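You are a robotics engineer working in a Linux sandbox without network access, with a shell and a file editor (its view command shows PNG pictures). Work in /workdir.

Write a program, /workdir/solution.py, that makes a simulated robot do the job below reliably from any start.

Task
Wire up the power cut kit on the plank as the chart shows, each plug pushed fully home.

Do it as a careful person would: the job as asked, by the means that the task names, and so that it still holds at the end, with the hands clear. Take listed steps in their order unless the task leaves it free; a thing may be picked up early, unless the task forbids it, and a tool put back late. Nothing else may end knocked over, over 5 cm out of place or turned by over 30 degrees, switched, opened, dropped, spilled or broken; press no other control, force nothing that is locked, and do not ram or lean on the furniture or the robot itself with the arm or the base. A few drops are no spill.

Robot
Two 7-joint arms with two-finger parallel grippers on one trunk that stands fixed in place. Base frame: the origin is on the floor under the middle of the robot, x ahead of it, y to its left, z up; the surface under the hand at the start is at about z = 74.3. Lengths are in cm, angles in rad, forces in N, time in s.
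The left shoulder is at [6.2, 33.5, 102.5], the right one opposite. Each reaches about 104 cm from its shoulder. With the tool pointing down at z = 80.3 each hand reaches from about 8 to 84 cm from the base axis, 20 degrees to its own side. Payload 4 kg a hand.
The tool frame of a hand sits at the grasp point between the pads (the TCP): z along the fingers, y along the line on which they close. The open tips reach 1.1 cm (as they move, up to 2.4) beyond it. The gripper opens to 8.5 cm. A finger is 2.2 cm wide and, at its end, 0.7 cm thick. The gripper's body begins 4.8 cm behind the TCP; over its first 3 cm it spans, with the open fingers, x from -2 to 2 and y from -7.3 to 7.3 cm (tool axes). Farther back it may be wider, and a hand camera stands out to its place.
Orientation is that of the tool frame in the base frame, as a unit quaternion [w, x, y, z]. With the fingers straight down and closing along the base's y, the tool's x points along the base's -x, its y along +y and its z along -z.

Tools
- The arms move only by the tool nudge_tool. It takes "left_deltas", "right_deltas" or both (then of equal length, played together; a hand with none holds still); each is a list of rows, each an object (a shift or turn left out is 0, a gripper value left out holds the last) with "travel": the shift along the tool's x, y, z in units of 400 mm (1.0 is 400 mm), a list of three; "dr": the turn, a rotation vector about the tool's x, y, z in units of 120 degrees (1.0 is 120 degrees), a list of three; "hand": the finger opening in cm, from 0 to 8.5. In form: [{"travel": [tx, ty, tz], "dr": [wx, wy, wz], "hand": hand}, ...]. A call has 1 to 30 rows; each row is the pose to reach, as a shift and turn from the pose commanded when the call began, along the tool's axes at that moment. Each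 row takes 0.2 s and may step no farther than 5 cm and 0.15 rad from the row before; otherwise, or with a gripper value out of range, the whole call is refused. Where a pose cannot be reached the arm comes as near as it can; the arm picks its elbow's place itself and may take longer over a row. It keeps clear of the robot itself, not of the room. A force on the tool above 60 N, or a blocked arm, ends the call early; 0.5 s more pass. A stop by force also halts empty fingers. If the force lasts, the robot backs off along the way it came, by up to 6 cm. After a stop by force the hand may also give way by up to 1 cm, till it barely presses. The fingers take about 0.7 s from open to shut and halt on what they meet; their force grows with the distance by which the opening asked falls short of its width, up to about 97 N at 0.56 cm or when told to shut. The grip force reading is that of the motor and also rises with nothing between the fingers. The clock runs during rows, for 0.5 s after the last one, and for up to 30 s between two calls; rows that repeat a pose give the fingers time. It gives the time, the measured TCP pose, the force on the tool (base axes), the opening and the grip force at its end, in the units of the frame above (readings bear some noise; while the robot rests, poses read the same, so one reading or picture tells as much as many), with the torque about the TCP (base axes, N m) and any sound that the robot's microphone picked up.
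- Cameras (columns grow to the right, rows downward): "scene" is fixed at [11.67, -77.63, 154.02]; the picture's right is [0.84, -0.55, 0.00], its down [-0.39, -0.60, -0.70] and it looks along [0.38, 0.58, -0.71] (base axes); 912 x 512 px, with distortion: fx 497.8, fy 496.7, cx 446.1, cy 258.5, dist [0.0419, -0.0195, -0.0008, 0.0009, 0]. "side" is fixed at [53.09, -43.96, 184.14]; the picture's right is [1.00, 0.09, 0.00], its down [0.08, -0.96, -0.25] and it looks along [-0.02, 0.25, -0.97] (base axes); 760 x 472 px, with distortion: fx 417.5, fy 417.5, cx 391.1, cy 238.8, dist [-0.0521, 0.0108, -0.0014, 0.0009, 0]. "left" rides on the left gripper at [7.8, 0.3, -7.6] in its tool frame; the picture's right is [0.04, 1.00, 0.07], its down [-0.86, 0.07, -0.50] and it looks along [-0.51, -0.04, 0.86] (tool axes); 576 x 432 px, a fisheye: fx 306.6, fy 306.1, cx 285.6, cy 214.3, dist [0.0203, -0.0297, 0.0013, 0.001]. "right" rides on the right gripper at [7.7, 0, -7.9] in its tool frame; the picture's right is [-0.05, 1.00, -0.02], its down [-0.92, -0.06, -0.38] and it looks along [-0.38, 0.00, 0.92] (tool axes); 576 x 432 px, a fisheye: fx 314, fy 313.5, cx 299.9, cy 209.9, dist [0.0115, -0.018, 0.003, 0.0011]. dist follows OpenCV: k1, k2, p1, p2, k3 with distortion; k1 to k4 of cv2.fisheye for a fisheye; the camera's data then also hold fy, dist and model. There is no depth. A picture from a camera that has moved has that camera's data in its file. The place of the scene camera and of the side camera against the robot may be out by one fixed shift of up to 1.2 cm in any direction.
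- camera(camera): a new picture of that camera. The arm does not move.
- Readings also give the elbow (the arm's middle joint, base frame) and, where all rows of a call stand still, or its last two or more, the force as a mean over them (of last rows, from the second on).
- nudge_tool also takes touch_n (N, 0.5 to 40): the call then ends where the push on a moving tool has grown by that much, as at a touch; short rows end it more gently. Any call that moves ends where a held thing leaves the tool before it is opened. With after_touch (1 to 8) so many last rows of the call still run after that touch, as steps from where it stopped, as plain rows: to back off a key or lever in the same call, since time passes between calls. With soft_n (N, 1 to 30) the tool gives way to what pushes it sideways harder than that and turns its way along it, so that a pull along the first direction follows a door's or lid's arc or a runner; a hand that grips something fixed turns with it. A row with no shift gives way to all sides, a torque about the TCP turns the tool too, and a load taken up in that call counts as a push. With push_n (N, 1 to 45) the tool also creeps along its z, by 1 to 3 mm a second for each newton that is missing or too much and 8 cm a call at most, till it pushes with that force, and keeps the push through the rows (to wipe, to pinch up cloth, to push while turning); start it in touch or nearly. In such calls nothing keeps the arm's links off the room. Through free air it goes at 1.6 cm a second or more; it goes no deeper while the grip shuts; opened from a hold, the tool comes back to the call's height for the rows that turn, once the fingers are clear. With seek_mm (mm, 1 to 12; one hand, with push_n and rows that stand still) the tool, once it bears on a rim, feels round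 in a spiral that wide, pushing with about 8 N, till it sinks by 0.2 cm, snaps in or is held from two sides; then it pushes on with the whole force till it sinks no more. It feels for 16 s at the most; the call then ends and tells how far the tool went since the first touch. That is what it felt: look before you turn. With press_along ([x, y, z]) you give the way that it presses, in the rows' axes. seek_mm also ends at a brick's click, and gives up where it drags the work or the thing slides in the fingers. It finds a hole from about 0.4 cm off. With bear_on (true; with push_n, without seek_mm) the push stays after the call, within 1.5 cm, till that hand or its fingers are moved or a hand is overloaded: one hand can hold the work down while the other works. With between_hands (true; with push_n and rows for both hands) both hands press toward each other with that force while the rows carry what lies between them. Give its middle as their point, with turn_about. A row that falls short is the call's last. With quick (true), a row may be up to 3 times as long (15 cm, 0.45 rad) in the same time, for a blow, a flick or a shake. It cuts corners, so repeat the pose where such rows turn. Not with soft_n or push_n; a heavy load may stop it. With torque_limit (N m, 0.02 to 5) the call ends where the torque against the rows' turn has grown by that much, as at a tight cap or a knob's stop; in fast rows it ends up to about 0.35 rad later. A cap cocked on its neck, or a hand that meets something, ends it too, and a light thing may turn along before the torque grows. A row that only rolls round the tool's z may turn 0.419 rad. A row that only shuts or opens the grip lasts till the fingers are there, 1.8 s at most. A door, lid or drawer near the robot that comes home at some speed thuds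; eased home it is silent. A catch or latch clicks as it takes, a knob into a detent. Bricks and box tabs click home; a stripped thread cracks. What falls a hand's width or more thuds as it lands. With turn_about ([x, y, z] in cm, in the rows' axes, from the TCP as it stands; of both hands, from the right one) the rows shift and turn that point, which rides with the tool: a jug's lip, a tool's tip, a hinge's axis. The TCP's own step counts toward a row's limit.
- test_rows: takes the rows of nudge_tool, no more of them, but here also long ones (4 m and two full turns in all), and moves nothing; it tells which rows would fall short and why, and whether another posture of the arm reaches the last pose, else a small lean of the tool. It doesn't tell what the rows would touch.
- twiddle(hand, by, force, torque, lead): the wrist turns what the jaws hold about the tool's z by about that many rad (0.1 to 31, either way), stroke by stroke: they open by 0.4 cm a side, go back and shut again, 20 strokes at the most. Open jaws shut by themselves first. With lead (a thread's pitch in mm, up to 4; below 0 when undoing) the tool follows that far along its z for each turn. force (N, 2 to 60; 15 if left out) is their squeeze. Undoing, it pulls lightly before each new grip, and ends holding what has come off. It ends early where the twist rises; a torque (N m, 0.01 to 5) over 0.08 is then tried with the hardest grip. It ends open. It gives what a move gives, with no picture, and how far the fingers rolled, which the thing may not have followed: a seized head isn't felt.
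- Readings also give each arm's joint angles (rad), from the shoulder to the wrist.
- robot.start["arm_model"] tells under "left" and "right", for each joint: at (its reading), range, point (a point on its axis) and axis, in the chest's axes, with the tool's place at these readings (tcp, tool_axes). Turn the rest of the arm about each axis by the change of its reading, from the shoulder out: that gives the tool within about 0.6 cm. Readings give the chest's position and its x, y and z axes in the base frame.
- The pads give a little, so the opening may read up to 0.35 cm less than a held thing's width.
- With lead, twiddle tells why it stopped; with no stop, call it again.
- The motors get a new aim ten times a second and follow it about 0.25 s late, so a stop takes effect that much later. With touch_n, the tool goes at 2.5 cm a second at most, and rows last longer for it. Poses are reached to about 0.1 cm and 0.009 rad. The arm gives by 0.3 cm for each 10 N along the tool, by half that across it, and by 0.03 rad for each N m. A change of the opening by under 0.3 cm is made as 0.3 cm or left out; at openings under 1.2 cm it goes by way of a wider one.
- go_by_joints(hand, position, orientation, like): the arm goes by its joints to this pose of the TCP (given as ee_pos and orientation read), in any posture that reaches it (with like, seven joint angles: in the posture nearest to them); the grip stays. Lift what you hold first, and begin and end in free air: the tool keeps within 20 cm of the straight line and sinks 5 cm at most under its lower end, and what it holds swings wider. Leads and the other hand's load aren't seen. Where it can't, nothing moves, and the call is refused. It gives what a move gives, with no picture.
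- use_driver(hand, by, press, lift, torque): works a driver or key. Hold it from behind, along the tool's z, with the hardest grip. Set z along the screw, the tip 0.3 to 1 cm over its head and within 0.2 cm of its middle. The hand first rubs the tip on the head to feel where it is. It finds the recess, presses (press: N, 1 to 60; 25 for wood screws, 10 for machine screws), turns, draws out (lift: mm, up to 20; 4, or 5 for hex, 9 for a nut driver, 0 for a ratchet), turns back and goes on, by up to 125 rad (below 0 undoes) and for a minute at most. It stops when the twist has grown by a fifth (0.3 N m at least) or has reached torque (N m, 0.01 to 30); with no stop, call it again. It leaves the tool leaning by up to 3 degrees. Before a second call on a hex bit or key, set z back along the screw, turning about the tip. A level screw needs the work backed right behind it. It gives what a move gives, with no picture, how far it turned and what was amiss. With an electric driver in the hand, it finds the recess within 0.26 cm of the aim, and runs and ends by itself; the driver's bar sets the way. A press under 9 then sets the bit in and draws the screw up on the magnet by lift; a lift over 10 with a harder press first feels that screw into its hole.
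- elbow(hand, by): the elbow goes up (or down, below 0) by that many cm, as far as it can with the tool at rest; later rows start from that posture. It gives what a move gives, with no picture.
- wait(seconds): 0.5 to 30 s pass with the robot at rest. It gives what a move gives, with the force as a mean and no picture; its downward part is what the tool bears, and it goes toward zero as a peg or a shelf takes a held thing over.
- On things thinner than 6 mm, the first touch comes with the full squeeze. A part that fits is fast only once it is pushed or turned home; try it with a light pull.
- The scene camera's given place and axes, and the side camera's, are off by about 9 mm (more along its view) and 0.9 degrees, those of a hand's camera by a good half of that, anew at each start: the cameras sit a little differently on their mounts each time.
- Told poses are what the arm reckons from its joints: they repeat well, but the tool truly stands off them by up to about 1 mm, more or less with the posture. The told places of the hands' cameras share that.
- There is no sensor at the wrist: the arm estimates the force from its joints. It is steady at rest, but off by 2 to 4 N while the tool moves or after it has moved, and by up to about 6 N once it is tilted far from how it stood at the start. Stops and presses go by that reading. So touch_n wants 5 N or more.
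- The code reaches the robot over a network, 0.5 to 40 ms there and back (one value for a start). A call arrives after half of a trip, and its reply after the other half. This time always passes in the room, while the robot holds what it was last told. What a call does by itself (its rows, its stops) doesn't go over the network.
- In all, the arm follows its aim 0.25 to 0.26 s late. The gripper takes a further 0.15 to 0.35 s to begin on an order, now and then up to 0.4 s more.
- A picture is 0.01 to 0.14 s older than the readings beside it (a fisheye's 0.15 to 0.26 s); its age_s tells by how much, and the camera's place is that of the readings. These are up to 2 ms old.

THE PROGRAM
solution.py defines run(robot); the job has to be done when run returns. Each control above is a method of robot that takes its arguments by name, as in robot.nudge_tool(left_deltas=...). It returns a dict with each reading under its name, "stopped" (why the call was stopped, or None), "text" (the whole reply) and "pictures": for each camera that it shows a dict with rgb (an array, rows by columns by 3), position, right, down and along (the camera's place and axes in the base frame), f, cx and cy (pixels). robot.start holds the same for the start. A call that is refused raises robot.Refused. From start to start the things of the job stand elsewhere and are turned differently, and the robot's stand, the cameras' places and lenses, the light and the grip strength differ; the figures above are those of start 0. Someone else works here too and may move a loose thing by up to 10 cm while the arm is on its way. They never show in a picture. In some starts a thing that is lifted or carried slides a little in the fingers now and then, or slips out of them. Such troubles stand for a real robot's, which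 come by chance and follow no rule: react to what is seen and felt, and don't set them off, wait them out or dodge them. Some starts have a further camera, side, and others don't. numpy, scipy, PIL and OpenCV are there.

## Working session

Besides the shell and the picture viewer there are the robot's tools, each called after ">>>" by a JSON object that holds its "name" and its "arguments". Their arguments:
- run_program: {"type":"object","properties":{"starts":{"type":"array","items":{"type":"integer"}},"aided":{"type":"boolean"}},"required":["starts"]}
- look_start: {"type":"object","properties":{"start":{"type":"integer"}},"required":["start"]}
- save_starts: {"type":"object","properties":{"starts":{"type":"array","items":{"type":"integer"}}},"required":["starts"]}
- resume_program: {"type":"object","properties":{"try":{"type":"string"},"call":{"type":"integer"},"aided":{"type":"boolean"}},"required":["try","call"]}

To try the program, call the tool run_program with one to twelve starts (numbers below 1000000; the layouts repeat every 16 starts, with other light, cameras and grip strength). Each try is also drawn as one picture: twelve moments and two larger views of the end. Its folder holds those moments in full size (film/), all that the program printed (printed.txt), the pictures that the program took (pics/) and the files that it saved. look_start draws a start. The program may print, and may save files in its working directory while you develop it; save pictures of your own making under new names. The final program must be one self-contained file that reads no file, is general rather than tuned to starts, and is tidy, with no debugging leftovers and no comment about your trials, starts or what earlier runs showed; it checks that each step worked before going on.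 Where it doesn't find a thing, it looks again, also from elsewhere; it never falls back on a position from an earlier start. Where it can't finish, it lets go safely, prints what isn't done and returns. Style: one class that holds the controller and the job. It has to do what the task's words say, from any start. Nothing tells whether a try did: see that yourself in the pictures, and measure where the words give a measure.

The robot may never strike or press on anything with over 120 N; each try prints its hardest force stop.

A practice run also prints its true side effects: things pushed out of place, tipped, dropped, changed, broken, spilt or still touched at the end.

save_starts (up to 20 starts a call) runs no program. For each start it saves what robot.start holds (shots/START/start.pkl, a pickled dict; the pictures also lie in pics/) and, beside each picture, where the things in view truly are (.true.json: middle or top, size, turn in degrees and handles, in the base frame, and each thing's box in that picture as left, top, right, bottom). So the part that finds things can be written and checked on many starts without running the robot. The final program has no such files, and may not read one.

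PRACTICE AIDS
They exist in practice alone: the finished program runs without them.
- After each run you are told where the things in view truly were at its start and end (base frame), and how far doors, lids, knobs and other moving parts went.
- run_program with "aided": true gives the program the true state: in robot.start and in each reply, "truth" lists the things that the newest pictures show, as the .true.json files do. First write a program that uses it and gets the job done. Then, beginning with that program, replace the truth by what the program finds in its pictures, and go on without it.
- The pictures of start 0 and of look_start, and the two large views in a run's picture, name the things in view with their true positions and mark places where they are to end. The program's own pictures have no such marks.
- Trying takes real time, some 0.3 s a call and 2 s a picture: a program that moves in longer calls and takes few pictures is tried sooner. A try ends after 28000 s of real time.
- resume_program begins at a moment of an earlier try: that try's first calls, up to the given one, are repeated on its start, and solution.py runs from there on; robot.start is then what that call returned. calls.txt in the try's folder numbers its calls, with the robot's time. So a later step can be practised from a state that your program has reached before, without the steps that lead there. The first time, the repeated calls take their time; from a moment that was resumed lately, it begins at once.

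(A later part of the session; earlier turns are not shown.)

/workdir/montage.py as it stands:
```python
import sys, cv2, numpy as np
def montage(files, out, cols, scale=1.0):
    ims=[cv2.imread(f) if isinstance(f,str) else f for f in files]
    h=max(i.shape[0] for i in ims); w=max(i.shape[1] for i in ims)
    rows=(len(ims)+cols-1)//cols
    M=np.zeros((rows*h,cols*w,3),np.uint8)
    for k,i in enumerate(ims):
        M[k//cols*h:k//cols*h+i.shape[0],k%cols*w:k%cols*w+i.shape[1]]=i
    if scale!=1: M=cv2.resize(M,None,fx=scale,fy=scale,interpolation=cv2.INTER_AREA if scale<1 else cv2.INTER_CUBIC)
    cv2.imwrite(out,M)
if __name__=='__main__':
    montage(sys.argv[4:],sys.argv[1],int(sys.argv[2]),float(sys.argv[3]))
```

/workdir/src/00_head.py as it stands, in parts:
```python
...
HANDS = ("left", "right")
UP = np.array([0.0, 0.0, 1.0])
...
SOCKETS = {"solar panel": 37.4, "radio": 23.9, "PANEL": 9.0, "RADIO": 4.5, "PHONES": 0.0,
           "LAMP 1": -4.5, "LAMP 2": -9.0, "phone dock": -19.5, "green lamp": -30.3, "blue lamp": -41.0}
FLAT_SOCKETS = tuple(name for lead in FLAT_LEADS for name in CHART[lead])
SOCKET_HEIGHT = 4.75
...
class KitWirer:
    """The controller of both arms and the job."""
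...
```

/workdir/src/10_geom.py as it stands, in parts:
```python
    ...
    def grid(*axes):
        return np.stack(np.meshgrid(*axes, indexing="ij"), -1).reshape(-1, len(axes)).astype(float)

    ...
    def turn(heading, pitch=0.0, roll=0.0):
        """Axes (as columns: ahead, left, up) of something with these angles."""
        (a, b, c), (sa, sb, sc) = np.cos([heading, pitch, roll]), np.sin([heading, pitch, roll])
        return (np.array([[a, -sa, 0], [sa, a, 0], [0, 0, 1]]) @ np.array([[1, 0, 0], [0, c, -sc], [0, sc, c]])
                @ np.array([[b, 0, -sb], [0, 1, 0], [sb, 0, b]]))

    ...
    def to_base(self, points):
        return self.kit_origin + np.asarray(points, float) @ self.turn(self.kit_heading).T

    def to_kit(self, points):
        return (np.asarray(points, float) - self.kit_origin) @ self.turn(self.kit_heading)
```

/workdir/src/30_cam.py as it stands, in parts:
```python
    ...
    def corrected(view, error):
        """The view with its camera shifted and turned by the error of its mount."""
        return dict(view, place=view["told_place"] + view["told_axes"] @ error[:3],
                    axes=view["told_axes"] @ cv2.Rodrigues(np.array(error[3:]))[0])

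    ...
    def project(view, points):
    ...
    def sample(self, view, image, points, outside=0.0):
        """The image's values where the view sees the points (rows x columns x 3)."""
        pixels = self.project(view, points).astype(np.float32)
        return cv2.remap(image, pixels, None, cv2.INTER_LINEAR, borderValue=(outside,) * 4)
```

>>> {"name": "run_program", "arguments": {"starts": [8,25,10,27,12,29,14,31], "aided": true}}

```text
start 8: the program ran to its end; ended at 140 s after 94 calls; force stops 0; side effects: none; picture: runs/008_start8/film.png
truly, at the start (base frame, cm): red lead middle [63.5, 25.0, 75.3]; red plug middle [58.0, 18.3, 75.4], turned 177.0 degrees; red plug middle [57.9, 13.1, 75.5], turned -165.0 degrees; black lead middle [46.1, 39.3, 75.0]; black plug middle [42.8, 28.4, 75.2], turned 174.0 degrees; black plug middle [55.5, 33.3, 75.2], turned -121.0 degrees; yellow lead middle [54.9, -4.3, 75.2]; yellow plug middle [51.0, 5.0, 75.2], turned 11.0 degrees; yellow plug middle [55.4, 5.7, 75.2], turned 7.0 degrees; green lead middle [42.6, -17.0, 74.8]; green plug middle [51.3, -24.6, 75.4], turned -119.0 degrees; green plug middle [53.7, -20.4, 75.4], turned -110.0 degrees; blue lead middle [60.2, -11.0, 75.2]; blue plug middle [60.7, 1.6, 75.4], turned -10.0 degrees; blue plug middle [64.9, 1.2, 75.4], turned -12.0 degrees
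truly, at the end (base frame, cm): red lead middle [63.5, 25.0, 75.3]; red plug middle [58.0, 18.3, 75.4], turned 177.0 degrees; red plug middle [57.9, 13.1, 75.5], turned -165.0 degrees; black lead middle [46.1, 39.3, 75.0]; black plug middle [42.8, 28.4, 75.2], turned 174.0 degrees; black plug middle [55.5, 33.3, 75.2], turned -121.0 degrees; yellow lead middle [54.9, -4.3, 75.2]; yellow plug middle [51.0, 5.0, 75.2], turned 11.0 degrees; yellow plug middle [55.4, 5.7, 75.2], turned 7.0 degrees; green lead middle [42.6, -17.0, 74.8]; green plug middle [51.3, -24.6, 75.4], turned -119.0 degrees; green plug middle [53.7, -20.4, 75.4], turned -110.0 degrees; blue lead middle [60.2, -11.0, 75.2]; blue plug middle [60.7, 1.6, 75.4], turned -10.0 degrees; blue plug middle [64.9, 1.2, 75.4], turned -12.0 degrees; wiring chart middle [100.3, 6.2, 96.2], turned -86.0 degrees
 131.4 132.2 {'stopped': "stopped in row 7 (right hand): the force on the tool changed by as much as was asked; the commanded pose now lies on the row's line, as far along as the tool got"}
nudge_tool right [ 67.43 -36.81  77.41   0.02   0.53  -0.  ] [-2.4 -2.9  4.1] [-0.14  0.81 -0.08  1.81  0.11 -0.    0.01] 131.4 132.9 {}
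nudge_tool right [66.63 11.45 79.01  0.02  0.52 -0.  ] [-0.1 -1.4 -1.2] [ 0.96  1.09  0.42  1.09 -0.01  0.62 -0.8 ] 121.79 137.2 {}
nudge_tool right [66.62 11.59 77.44  0.02  0.52 -0.  ] [-0.1  0.4 -0.1] [ 0.96  1.11  0.42  1.09 -0.01  0.6  -0.81] 120.8 139.0 {'stopped': "stopped in row 7 (right hand): the force on the tool changed by as much as was asked; the commanded pose now lies on the row's line, as far along as the tool got"}
nudge_tool right [66.62 11.54 77.44  0.02  0.53  0.  ] [-1.7 -0.1  3.8] [ 0.96  1.11  0.43  1.09 -0.01  0.59 -0.81] 120.9 139.8 {}
                                                                                                                                                                                                                                                                                                                                                                                                                                                                                                                                                                                                                                                                                                                                                                                                                                                                                                                                                                                                                                                                                                                                                                                                                                                                                                                                                                                                                                                                                                                                                            
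12 6 [2, 2, 2, 2, 2, 2, 2, 2, 2, 2] [(77.34, 77.34), (77.35, 77.34), (77.42, 77.41), (77.44, 77.44)] 99

start 25: the program ran to its end; ended at 190 s after 132 calls; force stops 0; side effects: none; picture: runs/008_start25/film.png
truly, at the start (base frame, cm): red lead middle [58.3, 12.3, 73.7]; red plug middle [50.7, 2.2, 74.0], turned 161.0 degrees; red plug middle [56.3, 0.4, 74.0], turned 147.0 degrees; black lead middle [46.2, 24.1, 73.8]; black plug middle [49.6, 17.5, 74.0], turned -166.0 degrees; black plug middle [46.9, 13.1, 73.9], turned -155.0 degrees; yellow lead middle [56.8, -15.1, 73.7]; yellow plug middle [53.0, -5.8, 73.9], turned 10.0 degrees; yellow plug middle [57.3, -5.1, 73.9], turned 10.0 degrees; green lead middle [56.8, -33.3, 73.9]; green plug middle [51.0, -44.6, 74.0], turned 152.0 degrees; green plug middle [57.9, -42.0, 74.0], turned 117.0 degrees; blue lead middle [54.1, -32.7, 73.7]; blue plug middle [57.5, -20.2, 74.1], turned -25.0 degrees; blue plug middle [61.5, -22.1, 74.0], turned -25.0 degrees
truly, at the end (base frame, cm): red lead middle [58.3, 12.3, 73.7]; red plug middle [50.7, 2.2, 74.0], turned 161.0 degrees; red plug middle [56.3, 0.4, 74.0], turned 147.0 degrees; black lead middle [46.2, 24.1, 73.8]; black plug middle [49.6, 17.5, 74.0], turned -166.0 degrees; black plug middle [46.9, 13.1, 73.9], turned -155.0 degrees; yellow lead middle [56.8, -15.1, 73.7]; yellow plug middle [53.0, -5.8, 73.9], turned 10.0 degrees; yellow plug middle [57.3, -5.1, 73.9], turned 10.0 degrees; green lead middle [56.8, -33.3, 73.9]; green plug middle [51.0, -44.6, 74.0], turned 152.0 degrees; green plug middle [57.9, -42.0, 74.0], turned 117.0 degrees; blue lead middle [54.1, -32.7, 73.7]; blue plug middle [57.5, -20.2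, 74.1], turned -25.0 degrees; blue plug middle [61.5, -22.1, 74.0], turned -25.0 degrees; wiring chart middle [94.4, -17.9, 94.8], turned -100.0 degrees
 line, as far along as the tool got"}
nudge_tool right [ 57.79 -51.49  76.09  -0.12   0.53   0.01] [-0.7  1.   2.6] [-0.23  0.79  0.29  2.03  1.07 -0.39 -0.87] 132.0 180.5 {}
nudge_tool right [ 62.65 -11.53  79.04  -0.12   0.53  -0.  ] [ 0.4  0.5 -3.6] [ 1.09  1.    0.96  1.78  1.88 -0.44 -2.74] 124.6 185.2 {}
elbow right [ 62.63 -11.53  79.07  -0.12   0.53  -0.  ] [-0.2 -0.6 -1.6] [ 0.97  0.91  0.74  1.78  2.2  -0.28 -2.97] 128.09 186.8 {}
nudge_tool right [ 62.57 -11.58  76.08  -0.12   0.52  -0.  ] [-2.6 -0.4  0.2] [ 0.97  0.97  0.74  1.78  1.95 -0.26 -2.77] 125.7 189.2 {'stopped': "stopped in row 10 (right hand): the force on the tool changed by as much as was asked; the commanded pose now lies on the row's line, as far along as the tool got"}
nudge_tool right [ 62.61 -11.54  76.07  -0.12   0.53  -0.  ] [-3.5 -0.9  4.7] [ 0.97  0.97  0.73  1.78  1.95 -0.26 -2.76] 125.77 190.0 {}
                                                                                                                                                                                                                                                                                                                                                                                                                                                                                                                                                                                                                                                                                                                                                                                                                                                                                                                                                                                                                                                                                                                                                                                                                                                                                                                                                                                                       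                                                                                                                                                     
12 6 [2, 2, 2, 2, 2, 1, 2, 2, 2, 2] [(76.0, 75.99), (76.08, 76.07), (76.09, 76.09), (76.08, 76.07)] 126

start 10: the program ran to its end; ended at 181 s after 112 calls; force stops 0; side effects: none; picture: runs/008_start10/film.png
truly, at the start (base frame, cm): red lead middle [57.4, 42.9, 74.5]; red plug middle [51.9, 35.1, 74.9], turned -136.0 degrees; red plug middle [59.7, 29.0, 74.8], turned -177.0 degrees; black lead middle [51.6, 24.1, 74.7]; black plug middle [53.9, 14.8, 74.7], turned -148.0 degrees; black plug middle [57.9, 16.0, 74.7], turned -171.0 degrees; yellow lead middle [46.7, 14.6, 74.5]; yellow plug middle [43.2, 23.5, 74.7], turned 3.0 degrees; yellow plug middle [48.9, 25.2, 74.7], turned 1.0 degrees; green lead middle [45.1, -19.4, 74.5]; green plug middle [55.1, -24.9, 74.8], turned -109.0 degrees; green plug middle [55.7, -22.9, 74.8], turned -100.0 degrees; blue lead middle [52.1, -12.0, 74.5]; blue plug middle [50.9, 1.7, 74.8], turned 24.0 degrees; blue plug middle [55.8, -2.8, 74.8], turned -9.0 degrees
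truly, at the end (base frame, cm): red lead middle [57.4, 42.9, 74.5]; red plug middle [51.9, 35.1, 74.9], turned -136.0 degrees; red plug middle [59.7, 29.0, 74.8], turned -177.0 degrees; black lead middle [51.6, 24.1, 74.7]; black plug middle [53.9, 14.8, 74.7], turned -148.0 degrees; black plug middle [57.9, 16.0, 74.7], turned -171.0 degrees; yellow lead middle [46.7, 14.6, 74.5]; yellow plug middle [43.2, 23.5, 74.7], turned 3.0 degrees; yellow plug middle [48.9, 25.2, 74.7], turned 1.0 degrees; green lead middle [45.1, -19.4, 74.5]; green plug middle [55.1, -24.9, 74.8], turned -109.0 degrees; green plug middle [55.7, -22.9, 74.8], turned -100.0 degrees; blue lead middle [52.1, -12.0, 74.5]; blue plug middle [50.9, 1.7, 74.8], turned 24.0 degrees; blue plug middle [55.8, -2.8, 74.8], turned -9.0 degrees; wiring chart middle [96.4, 9.1, 93.2], turned -85.0 degrees
] 131.5 174.2 {'stopped': "stopped in row 8 (right hand): the force on the tool changed by as much as was asked; the commanded pose now lies on the row's line, as far along as the tool got"}
nudge_tool right [ 66.48 -31.83  76.92   0.11   0.52  -0.  ] [-1.7  0.1  6.9] [-0.06  0.81 -0.07  1.85  0.55 -0.04 -0.41] 131.4 174.9 {}
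nudge_tool right [62.41  3.86 79.18  0.11  0.52 -0.  ] [-0.9  0.4  1.5] [ 0.81  0.89  0.18  1.51  0.47  0.35 -1.02] 128.89 178.2 {}
nudge_tool right [62.34  3.97 76.92  0.11  0.52 -0.  ] [0.9 0.  3.4] [ 0.82  0.93  0.2   1.51  0.47  0.3  -1.04] 127.5 180.3 {'stopped': "stopped in row 8 (right hand): the force on the tool changed by as much as was asked; the commanded pose now lies on the row's line, as far along as the tool got"}
nudge_tool right [62.34  3.97 76.91  0.12  0.53  0.  ] [-0.4  0.2  6.8] [ 0.83  0.93  0.2   1.52  0.47  0.3  -1.05] 127.49 181.0 {}
                                                                                                                                                                                                                                                                                                                                                                                                                                                                                                                                                                                                                                                                                                                                                                                                                                                                                                                                                                                                                                                                                                                                                                                                                                                                                                                                                                                                                                                                                                                                                            
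12 6 [2, 2, 2, 2, 2, 1, 2, 2, 2, 2] [(76.88, 76.87), (76.89, 76.89), (76.93, 76.92), (76.92, 76.91)] 119

start 27: the program ran to its end; ended at 149 s after 104 calls; force stops 0; side effects: none; picture: runs/008_start27/film.png
truly, at the start (base frame, cm): red lead middle [56.5, 30.7, 75.2]; red plug middle [59.4, 17.7, 75.5], turned -171.0 degrees; red plug middle [61.3, 21.4, 75.5], turned 180.0 degrees; black lead middle [47.1, 23.7, 75.2]; black plug middle [41.0, 14.0, 75.4], turned 179.0 degrees; black plug middle [55.3, 14.7, 75.4], turned -154.0 degrees; yellow lead middle [47.3, -3.9, 75.2]; yellow plug middle [54.0, 4.2, 75.4], turned -52.0 degrees; yellow plug middle [54.2, 1.8, 75.4], turned -31.0 degrees; green lead middle [47.9, -34.6, 75.5]; green plug middle [37.5, -38.0, 75.6], turned 142.0 degrees; green plug middle [42.7, -45.6, 75.5], turned 129.0 degrees; blue lead middle [52.0, -25.5, 75.3]; blue plug middle [58.2, -13.5, 75.5], turned -24.0 degrees; blue plug middle [56.0, -14.7, 75.5], turned -29.0 degrees
truly, at the end (base frame, cm): red lead middle [56.5, 30.7, 75.2]; red plug middle [59.4, 17.7, 75.5], turned -171.0 degrees; red plug middle [61.3, 21.4, 75.5], turned 180.0 degrees; black lead middle [47.1, 23.7, 75.2]; black plug middle [41.0, 14.0, 75.4], turned 179.0 degrees; black plug middle [55.3, 14.7, 75.4], turned -154.0 degrees; yellow lead middle [47.3, -3.9, 75.2]; yellow plug middle [54.0, 4.2, 75.4], turned -52.0 degrees; yellow plug middle [54.2, 1.8, 75.4], turned -31.0 degrees; green lead middle [47.9, -34.6, 75.5]; green plug middle [37.5, -38.0, 75.6], turned 142.0 degrees; green plug middle [42.7, -45.6, 75.5], turned 129.0 degrees; blue lead middle [52.0, -25.5, 75.3]; blue plug middle [58.2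, -13.5, 75.5], turned -24.0 degrees; blue plug middle [56.0, -14.7, 75.5], turned -29.0 degrees; wiring chart middle [90.1, 2.2, 95.9], turned -98.0 degrees
.01] 133.89 142.0 {'stopped': "stopped in row 6 (right hand): the force on the tool changed by as much as was asked; the commanded pose now lies on the row's line, as far along as the tool got"}
nudge_tool right [ 56.2  -49.81  77.56  -0.12   0.52   0.  ] [-1.1  1.   5.5] [-0.52  0.73 -0.15  2.09  0.32 -0.18 -0.01] 133.9 142.8 {}
nudge_tool right [62.22 -2.21 79.11 -0.13  0.52  0.  ] [ 1.1 -0.9 -0.4] [ 0.98  0.91  0.52  1.59 -0.05  0.35 -0.8 ] 128.1 146.2 {}
nudge_tool right [62.17 -2.27 77.53 -0.13  0.52  0.  ] [0.3 0.5 1.8] [ 0.97  0.94  0.51  1.59 -0.06  0.32 -0.8 ] 127.11 147.9 {'stopped': "stopped in row 6 (right hand): the force on the tool changed by as much as was asked; the commanded pose now lies on the row's line, as far along as the tool got"}
nudge_tool right [62.19 -2.25 77.53 -0.13  0.52  0.  ] [0.2 0.1 3.9] [ 0.97  0.94  0.51  1.59 -0.06  0.32 -0.81] 127.1 148.7 {}
                                                                                                                                                                                                                                                                                                                                                                                                                                                                                                                                                                                                                                                                                                                                                                                                                                                                                                                                                                                                                                                                                                                                                                                                                                                                                                                                                                                                    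                                                                                                                                                        
11 6 [2, 2, 2, 2, 2, 2, 0, 2, 2, 2] [(77.58, 77.58), (77.58, 77.58), (77.56, 77.56), (77.53, 77.53)] 103

start 12: the program ran to its end; ended at 190 s after 116 calls; force stops 0; side effects: none; picture: runs/008_start12/film.png
truly, at the start (base frame, cm): red lead middle [56.5, 18.7, 74.3]; red plug middle [59.3, 5.3, 74.6], turned -150.0 degrees; red plug middle [64.6, 11.2, 74.6], turned -137.0 degrees; black lead middle [50.3, 24.0, 74.4]; black plug middle [51.2, 12.0, 74.5], turned -165.0 degrees; black plug middle [58.6, 19.4, 74.5], turned -164.0 degrees; yellow lead middle [57.1, -16.5, 74.4]; yellow plug middle [54.6, -6.7, 74.5], turned 1.0 degrees; yellow plug middle [59.0, -6.6, 74.5], turned 1.0 degrees; green lead middle [49.9, -24.0, 74.3]; green plug middle [40.5, -30.7, 74.6], turned 137.0 degrees; green plug middle [43.7, -33.8, 74.6], turned 137.0 degrees; blue lead middle [61.5, -27.9, 74.4]; blue plug middle [57.9, -15.5, 74.6], turned 9.0 degrees; blue plug middle [63.8, -15.6, 74.6], turned 41.0 degrees
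truly, at the end (base frame, cm): red lead middle [56.5, 18.7, 74.3]; red plug middle [59.3, 5.3, 74.6], turned -150.0 degrees; red plug middle [64.6, 11.2, 74.6], turned -137.0 degrees; black lead middle [50.3, 24.0, 74.4]; black plug middle [51.2, 12.0, 74.5], turned -165.0 degrees; black plug middle [58.6, 19.4, 74.5], turned -164.0 degrees; yellow lead middle [57.1, -16.5, 74.4]; yellow plug middle [54.6, -6.7, 74.5], turned 1.0 degrees; yellow plug middle [59.0, -6.6, 74.5], turned 1.0 degrees; green lead middle [49.9, -24.0, 74.3]; green plug middle [40.5, -30.7, 74.6], turned 137.0 degrees; green plug middle [43.7, -33.8, 74.6], turned 137.0 degrees; blue lead middle [61.5, -27.9, 74.4]; blue plug middle [57.9, -15.5, 74.6], turned 9.0 degrees; blue plug middle [63.8, -15.6, 74.6], turned 41.0 degrees; wiring chart middle [95.7, -17.5, 92.5], turned -103.0 degrees
133.49 183.0 {'stopped': "stopped in row 8 (right hand): the force on the tool changed by as much as was asked; the commanded pose now lies on the row's line, as far along as the tool got"}
nudge_tool right [ 54.73 -51.07  76.7   -0.12   0.53   0.  ] [-2.5  2.4  5. ] [-0.55  0.74 -0.13  2.12  0.39 -0.23 -0.04] 133.5 183.7 {}
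nudge_tool right [63.58 -3.74 79.07 -0.12  0.52  0.  ] [-0.4  1.5 -0.6] [ 0.92  0.9   0.47  1.58  0.    0.33 -0.81] 128.28 187.4 {}
nudge_tool right [63.59 -3.73 76.68 -0.12  0.52 -0.  ] [-2.1  1.4  1. ] [ 0.91  0.95  0.47  1.58 -0.01  0.29 -0.81] 126.8 189.6 {'stopped': "stopped in row 8 (right hand): the force on the tool changed by as much as was asked; the commanded pose now lies on the row's line, as far along as the tool got"}
nudge_tool right [63.62 -3.74 76.68 -0.12  0.52  0.  ] [-3.2  1.   3.4] [ 0.91  0.95  0.47  1.58 -0.01  0.28 -0.81] 126.8 190.3 {}
                                                                                                                                                                                                                                                                                                                                                                                                                                                                                                                                                                                                                                                                                                                                                                                                                                                                                                                                                                                                                                                                                                                                                                                                                                                                                                                                                                                                                                                                                                                                                            
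12 6 [2, 2, 2, 2, 2, 2, 1, 2, 2, 2] [(76.68, 76.68), (76.69, 76.69), (76.71, 76.7), (76.68, 76.68)] 126

start 29: the program ran to its end; ended at 141 s after 95 calls; force stops 0; side effects: none; picture: runs/008_start29/film.png
truly, at the start (base frame, cm): red lead middle [58.8, 14.5, 74.9]; red plug middle [57.2, 1.7, 75.2], turned 152.0 degrees; red plug middle [60.9, 4.5, 75.2], turned -153.0 degrees; black lead middle [64.5, 33.1, 74.8]; black plug middle [54.4, 32.5, 75.1], turned 76.0 degrees; black plug middle [57.1, 29.3, 75.1], turned 72.0 degrees; yellow lead middle [50.1, -11.7, 74.8]; yellow plug middle [43.9, -4.1, 75.1], turned 16.0 degrees; yellow plug middle [51.7, -0.5, 75.1], turned 1.0 degrees; green lead middle [56.7, -39.5, 75.3]; green plug middle [48.7, -44.5, 75.2], turned 144.0 degrees; green plug middle [53.0, -52.9, 75.2], turned 156.0 degrees; blue lead middle [61.3, -30.4, 77.5]; blue plug middle [55.8, -21.4, 75.2], turned 26.0 degrees; blue plug middle [57.4, -17.7, 75.2], turned 34.0 degrees
truly, at the end (base frame, cm): red lead middle [58.8, 14.5, 74.9]; red plug middle [57.2, 1.7, 75.2], turned 152.0 degrees; red plug middle [60.9, 4.5, 75.2], turned -153.0 degrees; black lead middle [64.5, 33.1, 74.8]; black plug middle [54.4, 32.5, 75.1], turned 76.0 degrees; black plug middle [57.1, 29.3, 75.1], turned 72.0 degrees; yellow lead middle [50.1, -11.7, 74.8]; yellow plug middle [43.9, -4.1, 75.1], turned 16.0 degrees; yellow plug middle [51.7, -0.5, 75.1], turned 1.0 degrees; green lead middle [56.7, -39.5, 75.3]; green plug middle [48.7, -44.5, 75.2], turned 144.0 degrees; green plug middle [53.0, -52.9, 75.2], turned 155.0 degrees; blue lead middle [61.3, -30.4, 77.5]; blue plug middle [55.8, -21.4, 75.2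], turned 26.0 degrees; blue plug middle [57.4, -17.7, 75.2], turned 34.0 degrees; wiring chart middle [92.2, -14.6, 93.8], turned -101.0 degrees
134.59 134.6 {'stopped': "stopped in row 7 (right hand): the force on the tool changed by as much as was asked; the commanded pose now lies on the row's line, as far along as the tool got"}
nudge_tool right [ 55.21 -44.59  77.25  -0.19   0.52  -0.  ] [ 0.7 -0.9  7.2] [-0.24  0.7   0.01  2.18  0.14 -0.27 -0.09] 134.5 135.3 {}
nudge_tool right [62.06 -9.15 78.92 -0.19  0.52 -0.  ] [ 2.  -0.9  1.5] [ 0.92  0.87  0.55  1.72 -0.15  0.25 -0.68] 129.3 138.4 {}
nudge_tool right [62.   -9.19 77.27 -0.19  0.52 -0.  ] [ 0.3 -2.1  2.9] [ 0.92  0.9   0.54  1.73 -0.16  0.21 -0.68] 128.3 140.1 {'stopped': "stopped in row 6 (right hand): the force on the tool changed by as much as was asked; the commanded pose now lies on the row's line, as far along as the tool got"}
nudge_tool right [62.02 -9.17 77.26 -0.19  0.53  0.  ] [-0.9 -2.9  7.4] [ 0.92  0.9   0.54  1.73 -0.16  0.21 -0.68] 128.3 140.9 {}
                                                                                                                                                                                                                                                                                                                                                                                                                                                                                                                                                                                                                                                                                                                                                                                                                                                                                                                                                                                                                                                                                                                                                                                                                                                                                                                                                                                                                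                                                                                                                                            
11 6 [2, 2, 2, 2, 2, 2, 2, 2, 2, 2] [(77.29, 77.29), (77.29, 77.28), (77.29, 77.25), (77.27, 77.26)] 100

start 14: the program ran to its end; ended at 191 s after 119 calls; force stops 0; side effects: none; picture: runs/008_start14/film.png
truly, at the start (base frame, cm): red lead middle [55.9, 35.4, 75.0]; red plug middle [54.5, 22.5, 75.3], turned -168.0 degrees; red plug middle [64.3, 25.2, 75.3], turned -162.0 degrees; black lead middle [59.7, 21.7, 75.0]; black plug middle [57.3, 11.7, 75.2], turned 179.0 degrees; black plug middle [61.7, 11.7, 75.2], turned 179.0 degrees; yellow lead middle [40.3, -2.6, 75.1]; yellow plug middle [45.1, 2.5, 75.2], turned -2.0 degrees; yellow plug middle [43.2, 7.6, 75.2], turned -7.0 degrees; green lead middle [55.5, -19.4, 75.1]; green plug middle [47.0, -27.6, 75.3], turned 129.0 degrees; green plug middle [47.1, -25.4, 75.3], turned 148.0 degrees; blue lead middle [63.8, -18.9, 75.0]; blue plug middle [62.3, -7.9, 75.3], turned 20.0 degrees; blue plug middle [64.6, -5.1, 75.3], turned 11.0 degrees
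truly, at the end (base frame, cm): red lead middle [55.9, 35.4, 75.0]; red plug middle [54.5, 22.5, 75.3], turned -168.0 degrees; red plug middle [64.3, 25.2, 75.3], turned -162.0 degrees; black lead middle [59.7, 21.7, 75.0]; black plug middle [57.3, 11.7, 75.2], turned 179.0 degrees; black plug middle [61.7, 11.7, 75.2], turned 179.0 degrees; yellow lead middle [40.3, -2.6, 75.1]; yellow plug middle [45.1, 2.5, 75.2], turned -2.0 degrees; yellow plug middle [43.2, 7.6, 75.2], turned -7.0 degrees; green lead middle [55.5, -19.4, 75.1]; green plug middle [47.0, -27.6, 75.3], turned 129.0 degrees; green plug middle [47.1, -25.4, 75.3], turned 148.0 degrees; blue lead middle [63.8, -18.9, 75.0]; blue plug middle [62.3, -7.9, 75.3], turned 20.0 degrees; blue plug middle [64.6, -5.1, 75.3], turned 11.0 degrees; wiring chart middle [95.3, 11.7, 93.2], turned -90.0 degrees
9] 133.0 184.5 {'stopped': "stopped in row 7 (right hand): the force on the tool changed by as much as was asked; the commanded pose now lies on the row's line, as far along as the tool got"}
nudge_tool right [ 61.8  -40.63  77.39   0.03   0.53  -0.  ] [-0.8  3.5  3.9] [-0.26  0.76 -0.08  1.99  0.51 -0.14 -0.29] 133.0 185.2 {}
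nudge_tool right [60.6   3.23 79.05  0.03  0.52  0.  ] [-0.7  1.2  0.2] [ 0.92  0.89  0.3   1.55  0.34  0.35 -1.04] 129.0 188.6 {}
nudge_tool right [60.67  3.22 77.38  0.03  0.52 -0.  ] [0.5 2.4 1.5] [ 0.92  0.92  0.31  1.55  0.34  0.31 -1.05] 127.9 190.5 {'stopped': "stopped in row 7 (right hand): the force on the tool changed by as much as was asked; the commanded pose now lies on the row's line, as far along as the tool got"}
nudge_tool right [60.68  3.24 77.38  0.03  0.53  0.  ] [-0.7  1.8  4.9] [ 0.92  0.92  0.31  1.56  0.34  0.31 -1.06] 127.79 191.2 {}
                                                                                                                                                                                                                                                                                                                                                                                                                                                                                                                                                                                                                                                                                                                                                                                                                                                                                                                                                                                                                                                                                                                                                                                                                                                                                                                                                                                                                                                                                                                                                            
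12 6 [2, 2, 2, 2, 1, 2, 2, 2, 2, 2] [(77.39, 77.39), (77.38, 77.38), (77.39, 77.39), (77.38, 77.38)] 126

start 31: the program ran to its end; ended at 155 s after 102 calls; force stops 0; side effects: none; picture: runs/008_start31/film.png
truly, at the start (base frame, cm): red lead middle [54.9, 32.9, 74.0]; red plug middle [50.9, 19.6, 74.3], turned 161.0 degrees; red plug middle [58.6, 22.5, 74.3], turned 164.0 degrees; black lead middle [58.6, 24.2, 73.9]; black plug middle [58.5, 14.0, 74.1], turned -168.0 degrees; black plug middle [62.8, 14.9, 74.1], turned -168.0 degrees; yellow lead middle [53.6, 1.3, 73.9]; yellow plug middle [45.1, 4.1, 74.1], turned 55.0 degrees; yellow plug middle [44.4, 7.1, 74.1], turned 66.0 degrees; green lead middle [41.8, -23.9, 73.9]; green plug middle [45.1, -36.6, 74.3], turned -158.0 degrees; green plug middle [50.8, -29.8, 74.3], turned -165.0 degrees; blue lead middle [59.4, -13.1, 74.2]; blue plug middle [63.2, 1.2, 74.3], turned 18.0 degrees; blue plug middle [62.5, -7.3, 74.3], turned 29.0 degrees
truly, at the end (base frame, cm): red lead middle [54.9, 32.9, 74.0]; red plug middle [50.9, 19.6, 74.3], turned 161.0 degrees; red plug middle [58.6, 22.5, 74.3], turned 164.0 degrees; black lead middle [58.6, 24.2, 73.9]; black plug middle [58.5, 14.0, 74.1], turned -168.0 degrees; black plug middle [62.8, 14.9, 74.1], turned -168.0 degrees; yellow lead middle [53.6, 1.3, 73.9]; yellow plug middle [45.1, 4.1, 74.1], turned 55.0 degrees; yellow plug middle [44.4, 7.1, 74.1], turned 66.0 degrees; green lead middle [41.8, -23.9, 73.9]; green plug middle [45.1, -36.6, 74.3], turned -158.0 degrees; green plug middle [50.8, -29.8, 74.3], turned -165.0 degrees; blue lead middle [59.4, -13.1, 74.2]; blue plug middle [63.2, 1.2,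 74.3], turned 18.0 degrees; blue plug middle [62.5, -7.3, 74.3], turned 29.0 degrees; wiring chart middle [95.4, 6.7, 94.4], turned -83.0 degrees
2.81 147.6 {'stopped': "stopped in row 9 (right hand): the force on the tool changed by as much as was asked; the commanded pose now lies on the row's line, as far along as the tool got"}
nudge_tool right [ 60.42 -37.95  76.33  -0.05   0.53  -0.  ] [-1.  -0.8  6.1] [-0.01  0.76  0.14  2.05  0.54 -0.23 -0.51] 132.81 148.3 {}
nudge_tool right [63.1   9.83 79.09 -0.06  0.52  0.  ] [-0.6  0.7 -0.4] [ 0.9   1.    0.2   1.23  0.4   0.61 -1.18] 124.9 152.0 {}
nudge_tool right [63.14  9.9  76.34 -0.06  0.52  0.  ] [ 1.4 -0.6  1.9] [ 0.91  1.05  0.21  1.23  0.4   0.56 -1.2 ] 123.3 154.5 {'stopped': "stopped in row 10 (right hand): the force on the tool changed by as much as was asked; the commanded pose now lies on the row's line, as far along as the tool got"}
nudge_tool right [63.14  9.9  76.33 -0.05  0.52  0.  ] [-0.2 -0.6  5.3] [ 0.91  1.05  0.22  1.24  0.4   0.56 -1.2 ] 123.3 155.2 {}
                                                                                                                                                                                                                                                                                                                                                                                                                                                                                                                                                                                                                                                                                                                                                                                                                                                                                                                                                                                                                                                                                                                                                                                                                                                                                                                                                                                                               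                                                                                                                                             
13 6 [2, 2, 2, 2, 2, 2, 2, 2, 2, 2] [(76.37, 76.36), (76.36, 76.36), (76.33, 76.33), (76.34, 76.33)] 107
```

```bash
cd /workdir && cat > dev.py <<'E'
import pickle, glob, numpy as np, cv2, types, os
from montage import montage
np.set_printoptions(precision=2,suppress=True,linewidth=200)
src=''.join(open(f).read() for f in sorted(glob.glob('src/[0-9]*.py')))
open('/tmp/sol_dev.py','w').write(src)
exec(compile(src,'/tmp/sol_dev.py','exec'))
def datas():
    return {int(d.split('start')[1].split('/')[0]):d for d in sorted(glob.glob('runs/00[78]_start*/data.pkl'))}
def load(s):
    D=pickle.load(open(datas()[s],'rb'))
    k=KitWirer(types.SimpleNamespace(start=D['robot']))
    k.kit_origin,k.kit_heading=D['kit']
    return k,D
def bgr(v): return np.ascontiguousarray(v['rgb'][...,::-1])
E
python -c "
from dev import *
k,D=load(0)
montage([bgr(v) for v in D['cal']],'v/a.png',4,0.8)
"
```

```text
(no output)
```

View /workdir/v/a.png

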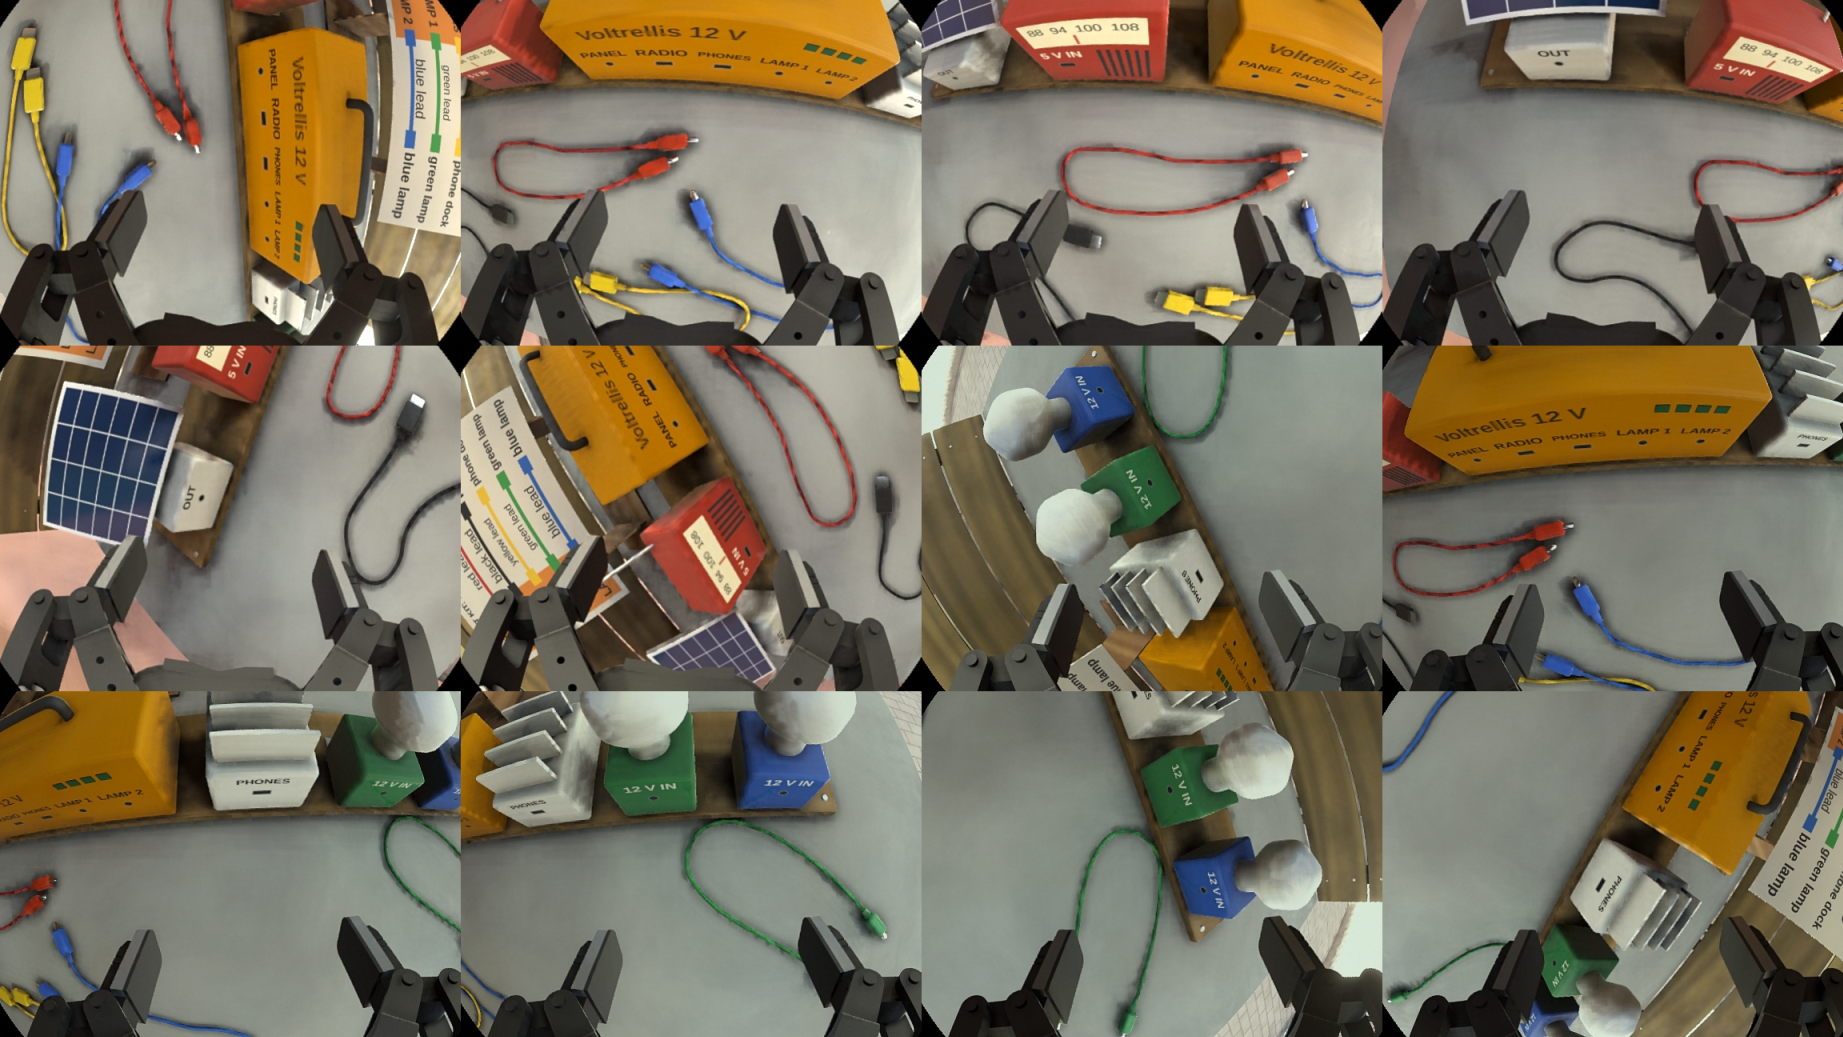

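```bash
cd /workdir && cat > t3.py <<'E'
from dev import *
ims=[]
for s in (0,17,2,19,4,21,6,23,8,25,10,27,12,29,14,31):
    k,D=load(s)
    u=np.arange(48,-48,-.05); z=np.arange(9,0,-.05)
    P=k.to_base(np.stack(np.broadcast_arrays(0,u[None],z[:,None]),-1))
    best=np.zeros(P.shape[:2])-1; out=np.zeros(P.shape,np.uint8)
    for v in D['cal']:
        if abs(v['hand_pose'][3]-k.kit_heading)>0.1: continue
        im=k.sample(v,bgr(v),P); d=1/np.linalg.norm(P-v['place'],axis=2)*(im.sum(2)>0)
        out[d>best]=im[d>best]; best=np.maximum(best,d)
    ims.append(out[20:150])
montage(ims[:10],'v/a.png',1,1)
E
python t3.py
```

```text
(no output)
```

View /workdir/v/a.png

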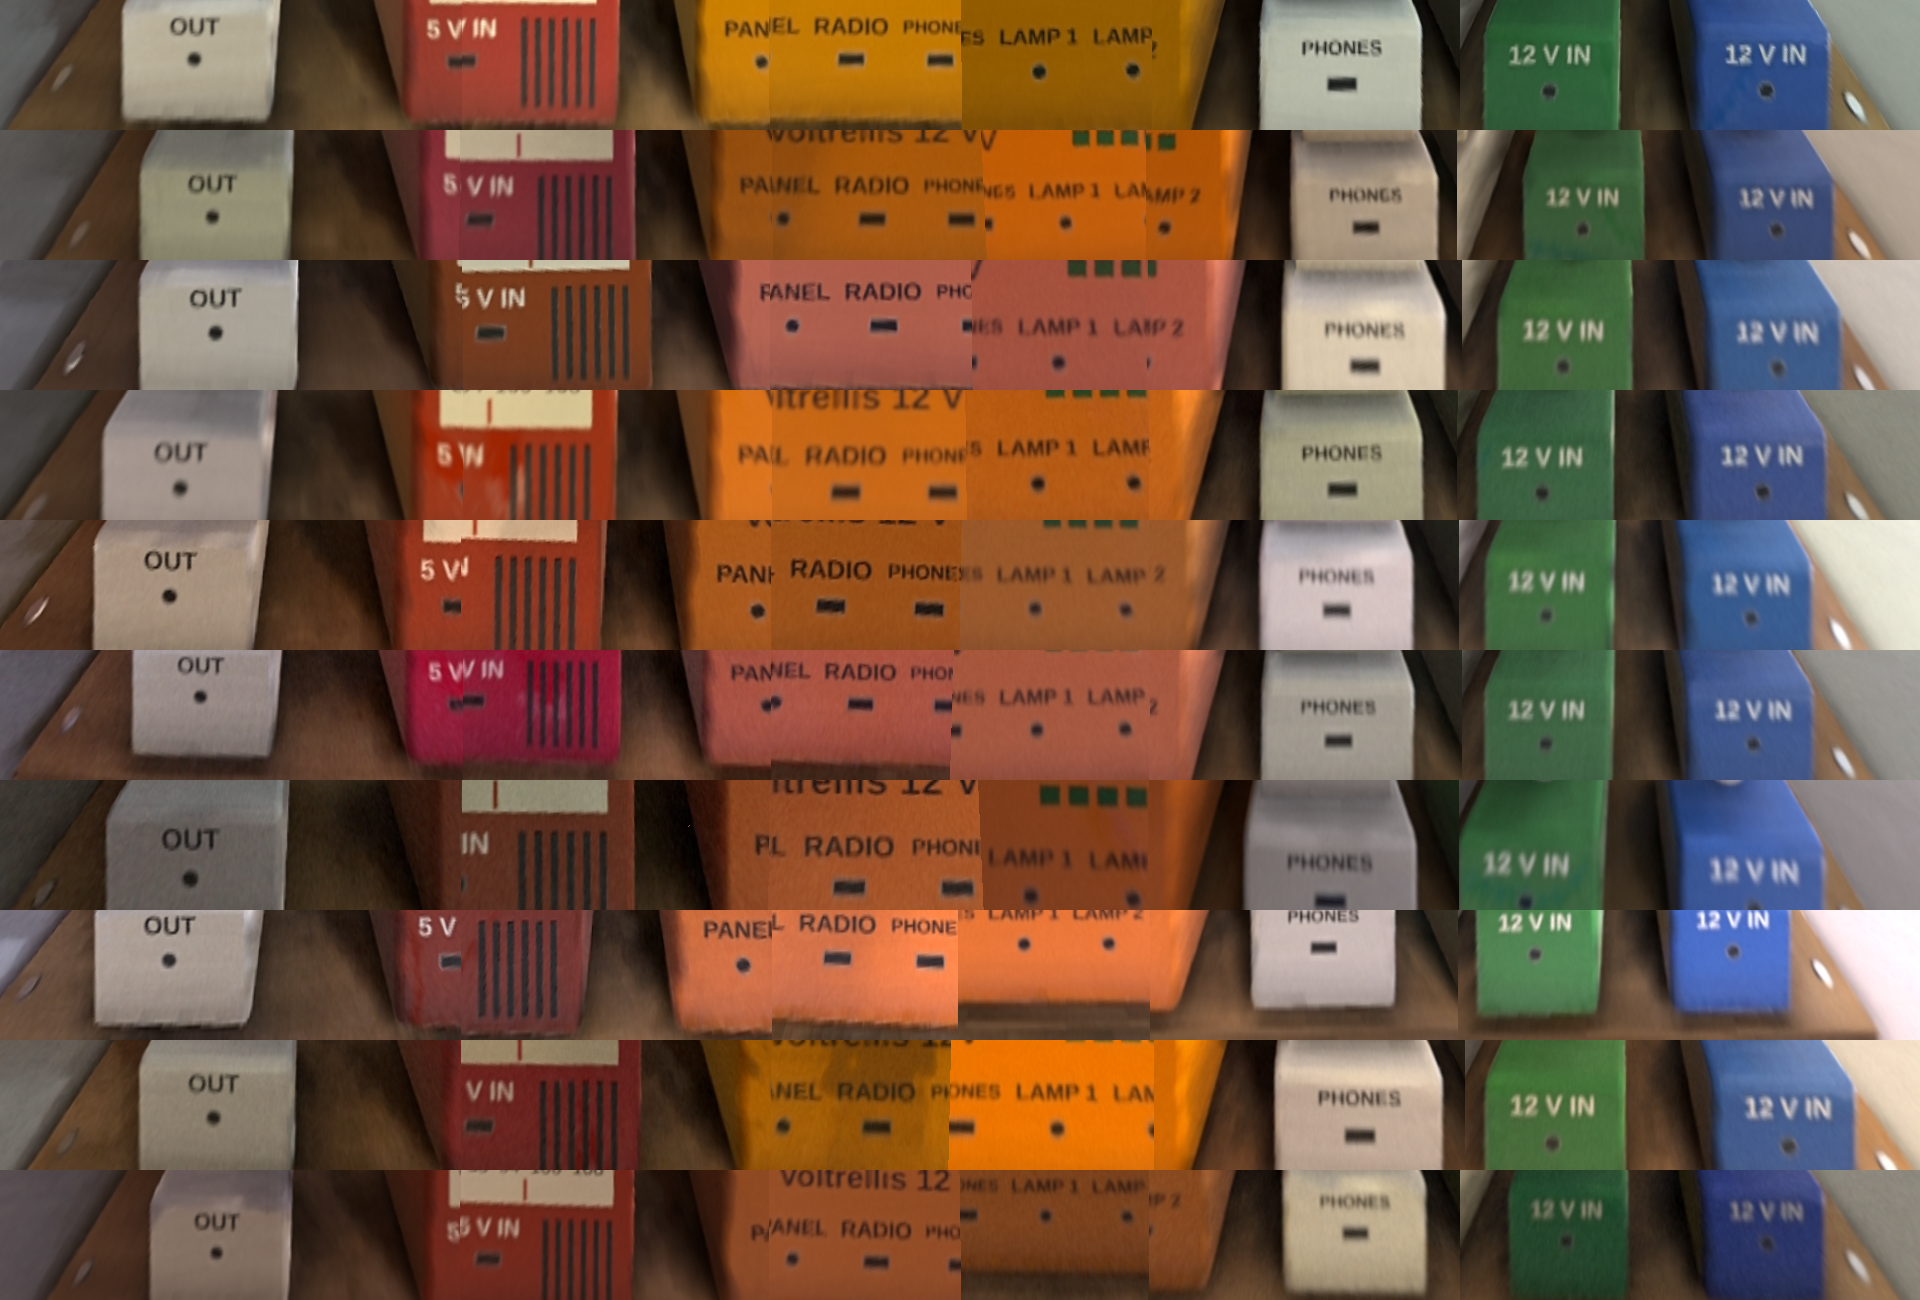

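```bash
cd /workdir && cat > src/45_sock.py <<'E'

    def socket_marks(self, view, middle, reach):
        """The socket-like marks within reach (along, up) of a place on the devices' fronts.

        Each is (flat or not, match, place on the fronts' plane in the kit frame)."""
        cell = 0.07

        def lattice(width, height):
            return np.meshgrid(*(cell * np.arange(-int(half / cell), int(half / cell) + 1) for half in (width, height)))

        along, up = lattice(reach[0] + 1.3, reach[1] + 0.9)
        points = np.stack([0 * up, along, up], -1) + middle
        value = self.sample(view, view["rgb"].astype(np.float32), self.to_base(points)).max(2)
        value = cv2.GaussianBlur(value, (0, 0), 0.8)
        marks = []
        for flat in (False, True):
            along, up = lattice(1.25 if flat else 0.95, 0.85)
            shape = (np.abs(along) < 0.68) & (np.abs(up) < 0.27) if flat else np.hypot(along, up) < 0.32
            shape = cv2.GaussianBlur(shape.astype(np.float32), (0, 0), 1.4)
            match = cv2.matchTemplate(value, 1 - shape, cv2.TM_CCOEFF_NORMED)
            peaks = (match > 0.75) & (match == cv2.dilate(match, np.ones((9, 9))))
            for row, column in np.argwhere(peaks[1:-1, 1:-1]) + 1:
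                patch = value[row:row + shape.shape[0], column:column + shape.shape[1]]
                if patch[shape > 0.8].mean() > 0.75 * np.median(patch):
                    continue
                place = points[row + shape.shape[0] // 2, column + shape.shape[1] // 2].copy()
                for axis, (a, b, c) in ((1, match[row, column - 1:column + 2]), (2, match[row - 1:row + 2, column])):
                    place[axis] += cell * (c - a) / (4 * b - 2 * a - 2 * c + 1e-9)
                marks.append((flat, match[row, column], place))
        return [mark for mark in marks
                if not any(other[1] > mark[1] and np.linalg.norm(other[2] - mark[2]) < 0.8 for other in marks)]

    def fit_sockets(self, views):
        """Fits the kit's place and size and the hand cameras' mounts to the sockets in the views."""
        along = np.array(list(SOCKETS.values()))
        flats = np.array([name in FLAT_SOCKETS for name in SOCKETS])
        marks = [(index, flat, self.project(view, self.to_base(place)))
                 for index, view in enumerate(views)
                 for flat, match, place in self.socket_marks(view, [0, self.to_kit(view["place"])[1], SOCKET_HEIGHT], (22, 6))
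                 if match > 0.82]
        if len(marks) < 15:
            return False
        seen_in, seen_flat, pixels = map(np.array, zip(*marks))

        def sockets(state):
            places = np.c_[0 * along, along * state[4], 0 * along] + state[17:].reshape(-1, 3)
            return state[:3] + places @ self.turn(state[3]).T

        def misses(state):
            mounts = dict(zip(HANDS, state[5:17].reshape(2, 6)))
            shown = np.array([self.project(self.corrected(view, mounts[view["camera"]]), sockets(state)) for view in views])
            return shown[seen_in] - pixels[:, None]

        def gaps(state):
            return np.linalg.norm(misses(state), axis=2) + 1e3 * (seen_flat[:, None] != flats)

        start = np.r_[self.kit_origin + SOCKET_HEIGHT * UP, self.kit_heading, 0.98, np.zeros(12 + 3 * len(along))]
        trials = start + np.pad(self.grid(np.arange(-3, 4), np.arange(-6, 7), [-1, 0, 1]), ((0, 0), (0, len(start) - 3)))
        state = min(trials, key=lambda trial: np.minimum(gaps(trial).min(1), 30).sum())
        slack = np.r_[9, 9, 9, 1, 0.1, ([0.5] * 3 + [0.02] * 3) * 2, [SLACK] * (3 * len(along))]
        for limit in (30, 12, 5, 2.5):
            nearest, kept = gaps(state).argmin(1), np.flatnonzero(gaps(state).min(1) < limit)
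            state = least_squares(lambda s: np.r_[misses(s)[kept, nearest[kept]].ravel(), 0.5 * (s - start) / slack],
                                  state, loss="soft_l1", f_scale=limit / 4, x_scale=slack, max_nfev=8).x
        self.dbg = (state, len(marks), len(kept), np.bincount(nearest[kept], minlength=10), np.sqrt((misses(state)[kept, nearest[kept]] ** 2).mean()))
        if len(kept) < 0.7 * len(marks) or len(set(nearest[kept])) < len(SOCKETS):
            return False
        self.scale, self.kit_heading = state[4], state[3]
        self.table = state[2] - SOCKET_HEIGHT * self.scale
        self.kit_origin = np.r_[state[:2], self.table]
        self.mount_error = dict(zip(HANDS, state[5:17].reshape(2, 6)))
        self.socket = dict(zip(SOCKETS, sockets(state)))
        return True
E
cat > t3.py <<'E'
from dev import *
import dev,time,sys
dev.SLACK=float(sys.argv[1])
O=[]
for s in (0,17,2,19,4,21,6,23,8,25,10,27,12,29,14,31):
    k,D=load(s); t=time.time()
    ok=k.fit_sockets(D['cal']); 
    ok=k.fit_sockets([k.corrected(v,k.mount_error[v['camera']]) for v in D['cal']]); st=k.dbg[0]
    tz=np.median([min(c[2] for c in t['corners']) for t in D['truth'] if t['name'].endswith('plug')])
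    sz=[t['size'] for t in D['truth'] if t['name'] in('red plug','black plug')]
    print(s,ok,k.dbg[1:],'%.3f'%st[4],'h %.2f %.3f'%(st[2]-tz,(st[2]-tz)/st[4]),np.array([t[2][2] for t in D['touch']])-k.table,sz[0],sz[2],'%.1f'%(time.time()-t))
    O.append(st[17:].reshape(-1,3)/st[4])
O=np.array(O); print(O.mean(0).T); print(O.std(0).T)
E
python t3.py 0.3
```

```text
Traceback (most recent call last):
  File "/workdir/t3.py", line 9, in <module>
    tz=np.median([min(c[2] for c in t['corners']) for t in D['truth'] if t['name'].endswith('plug')])
                                    ~^^^^^^^^^^^
KeyError: 'corners'
```

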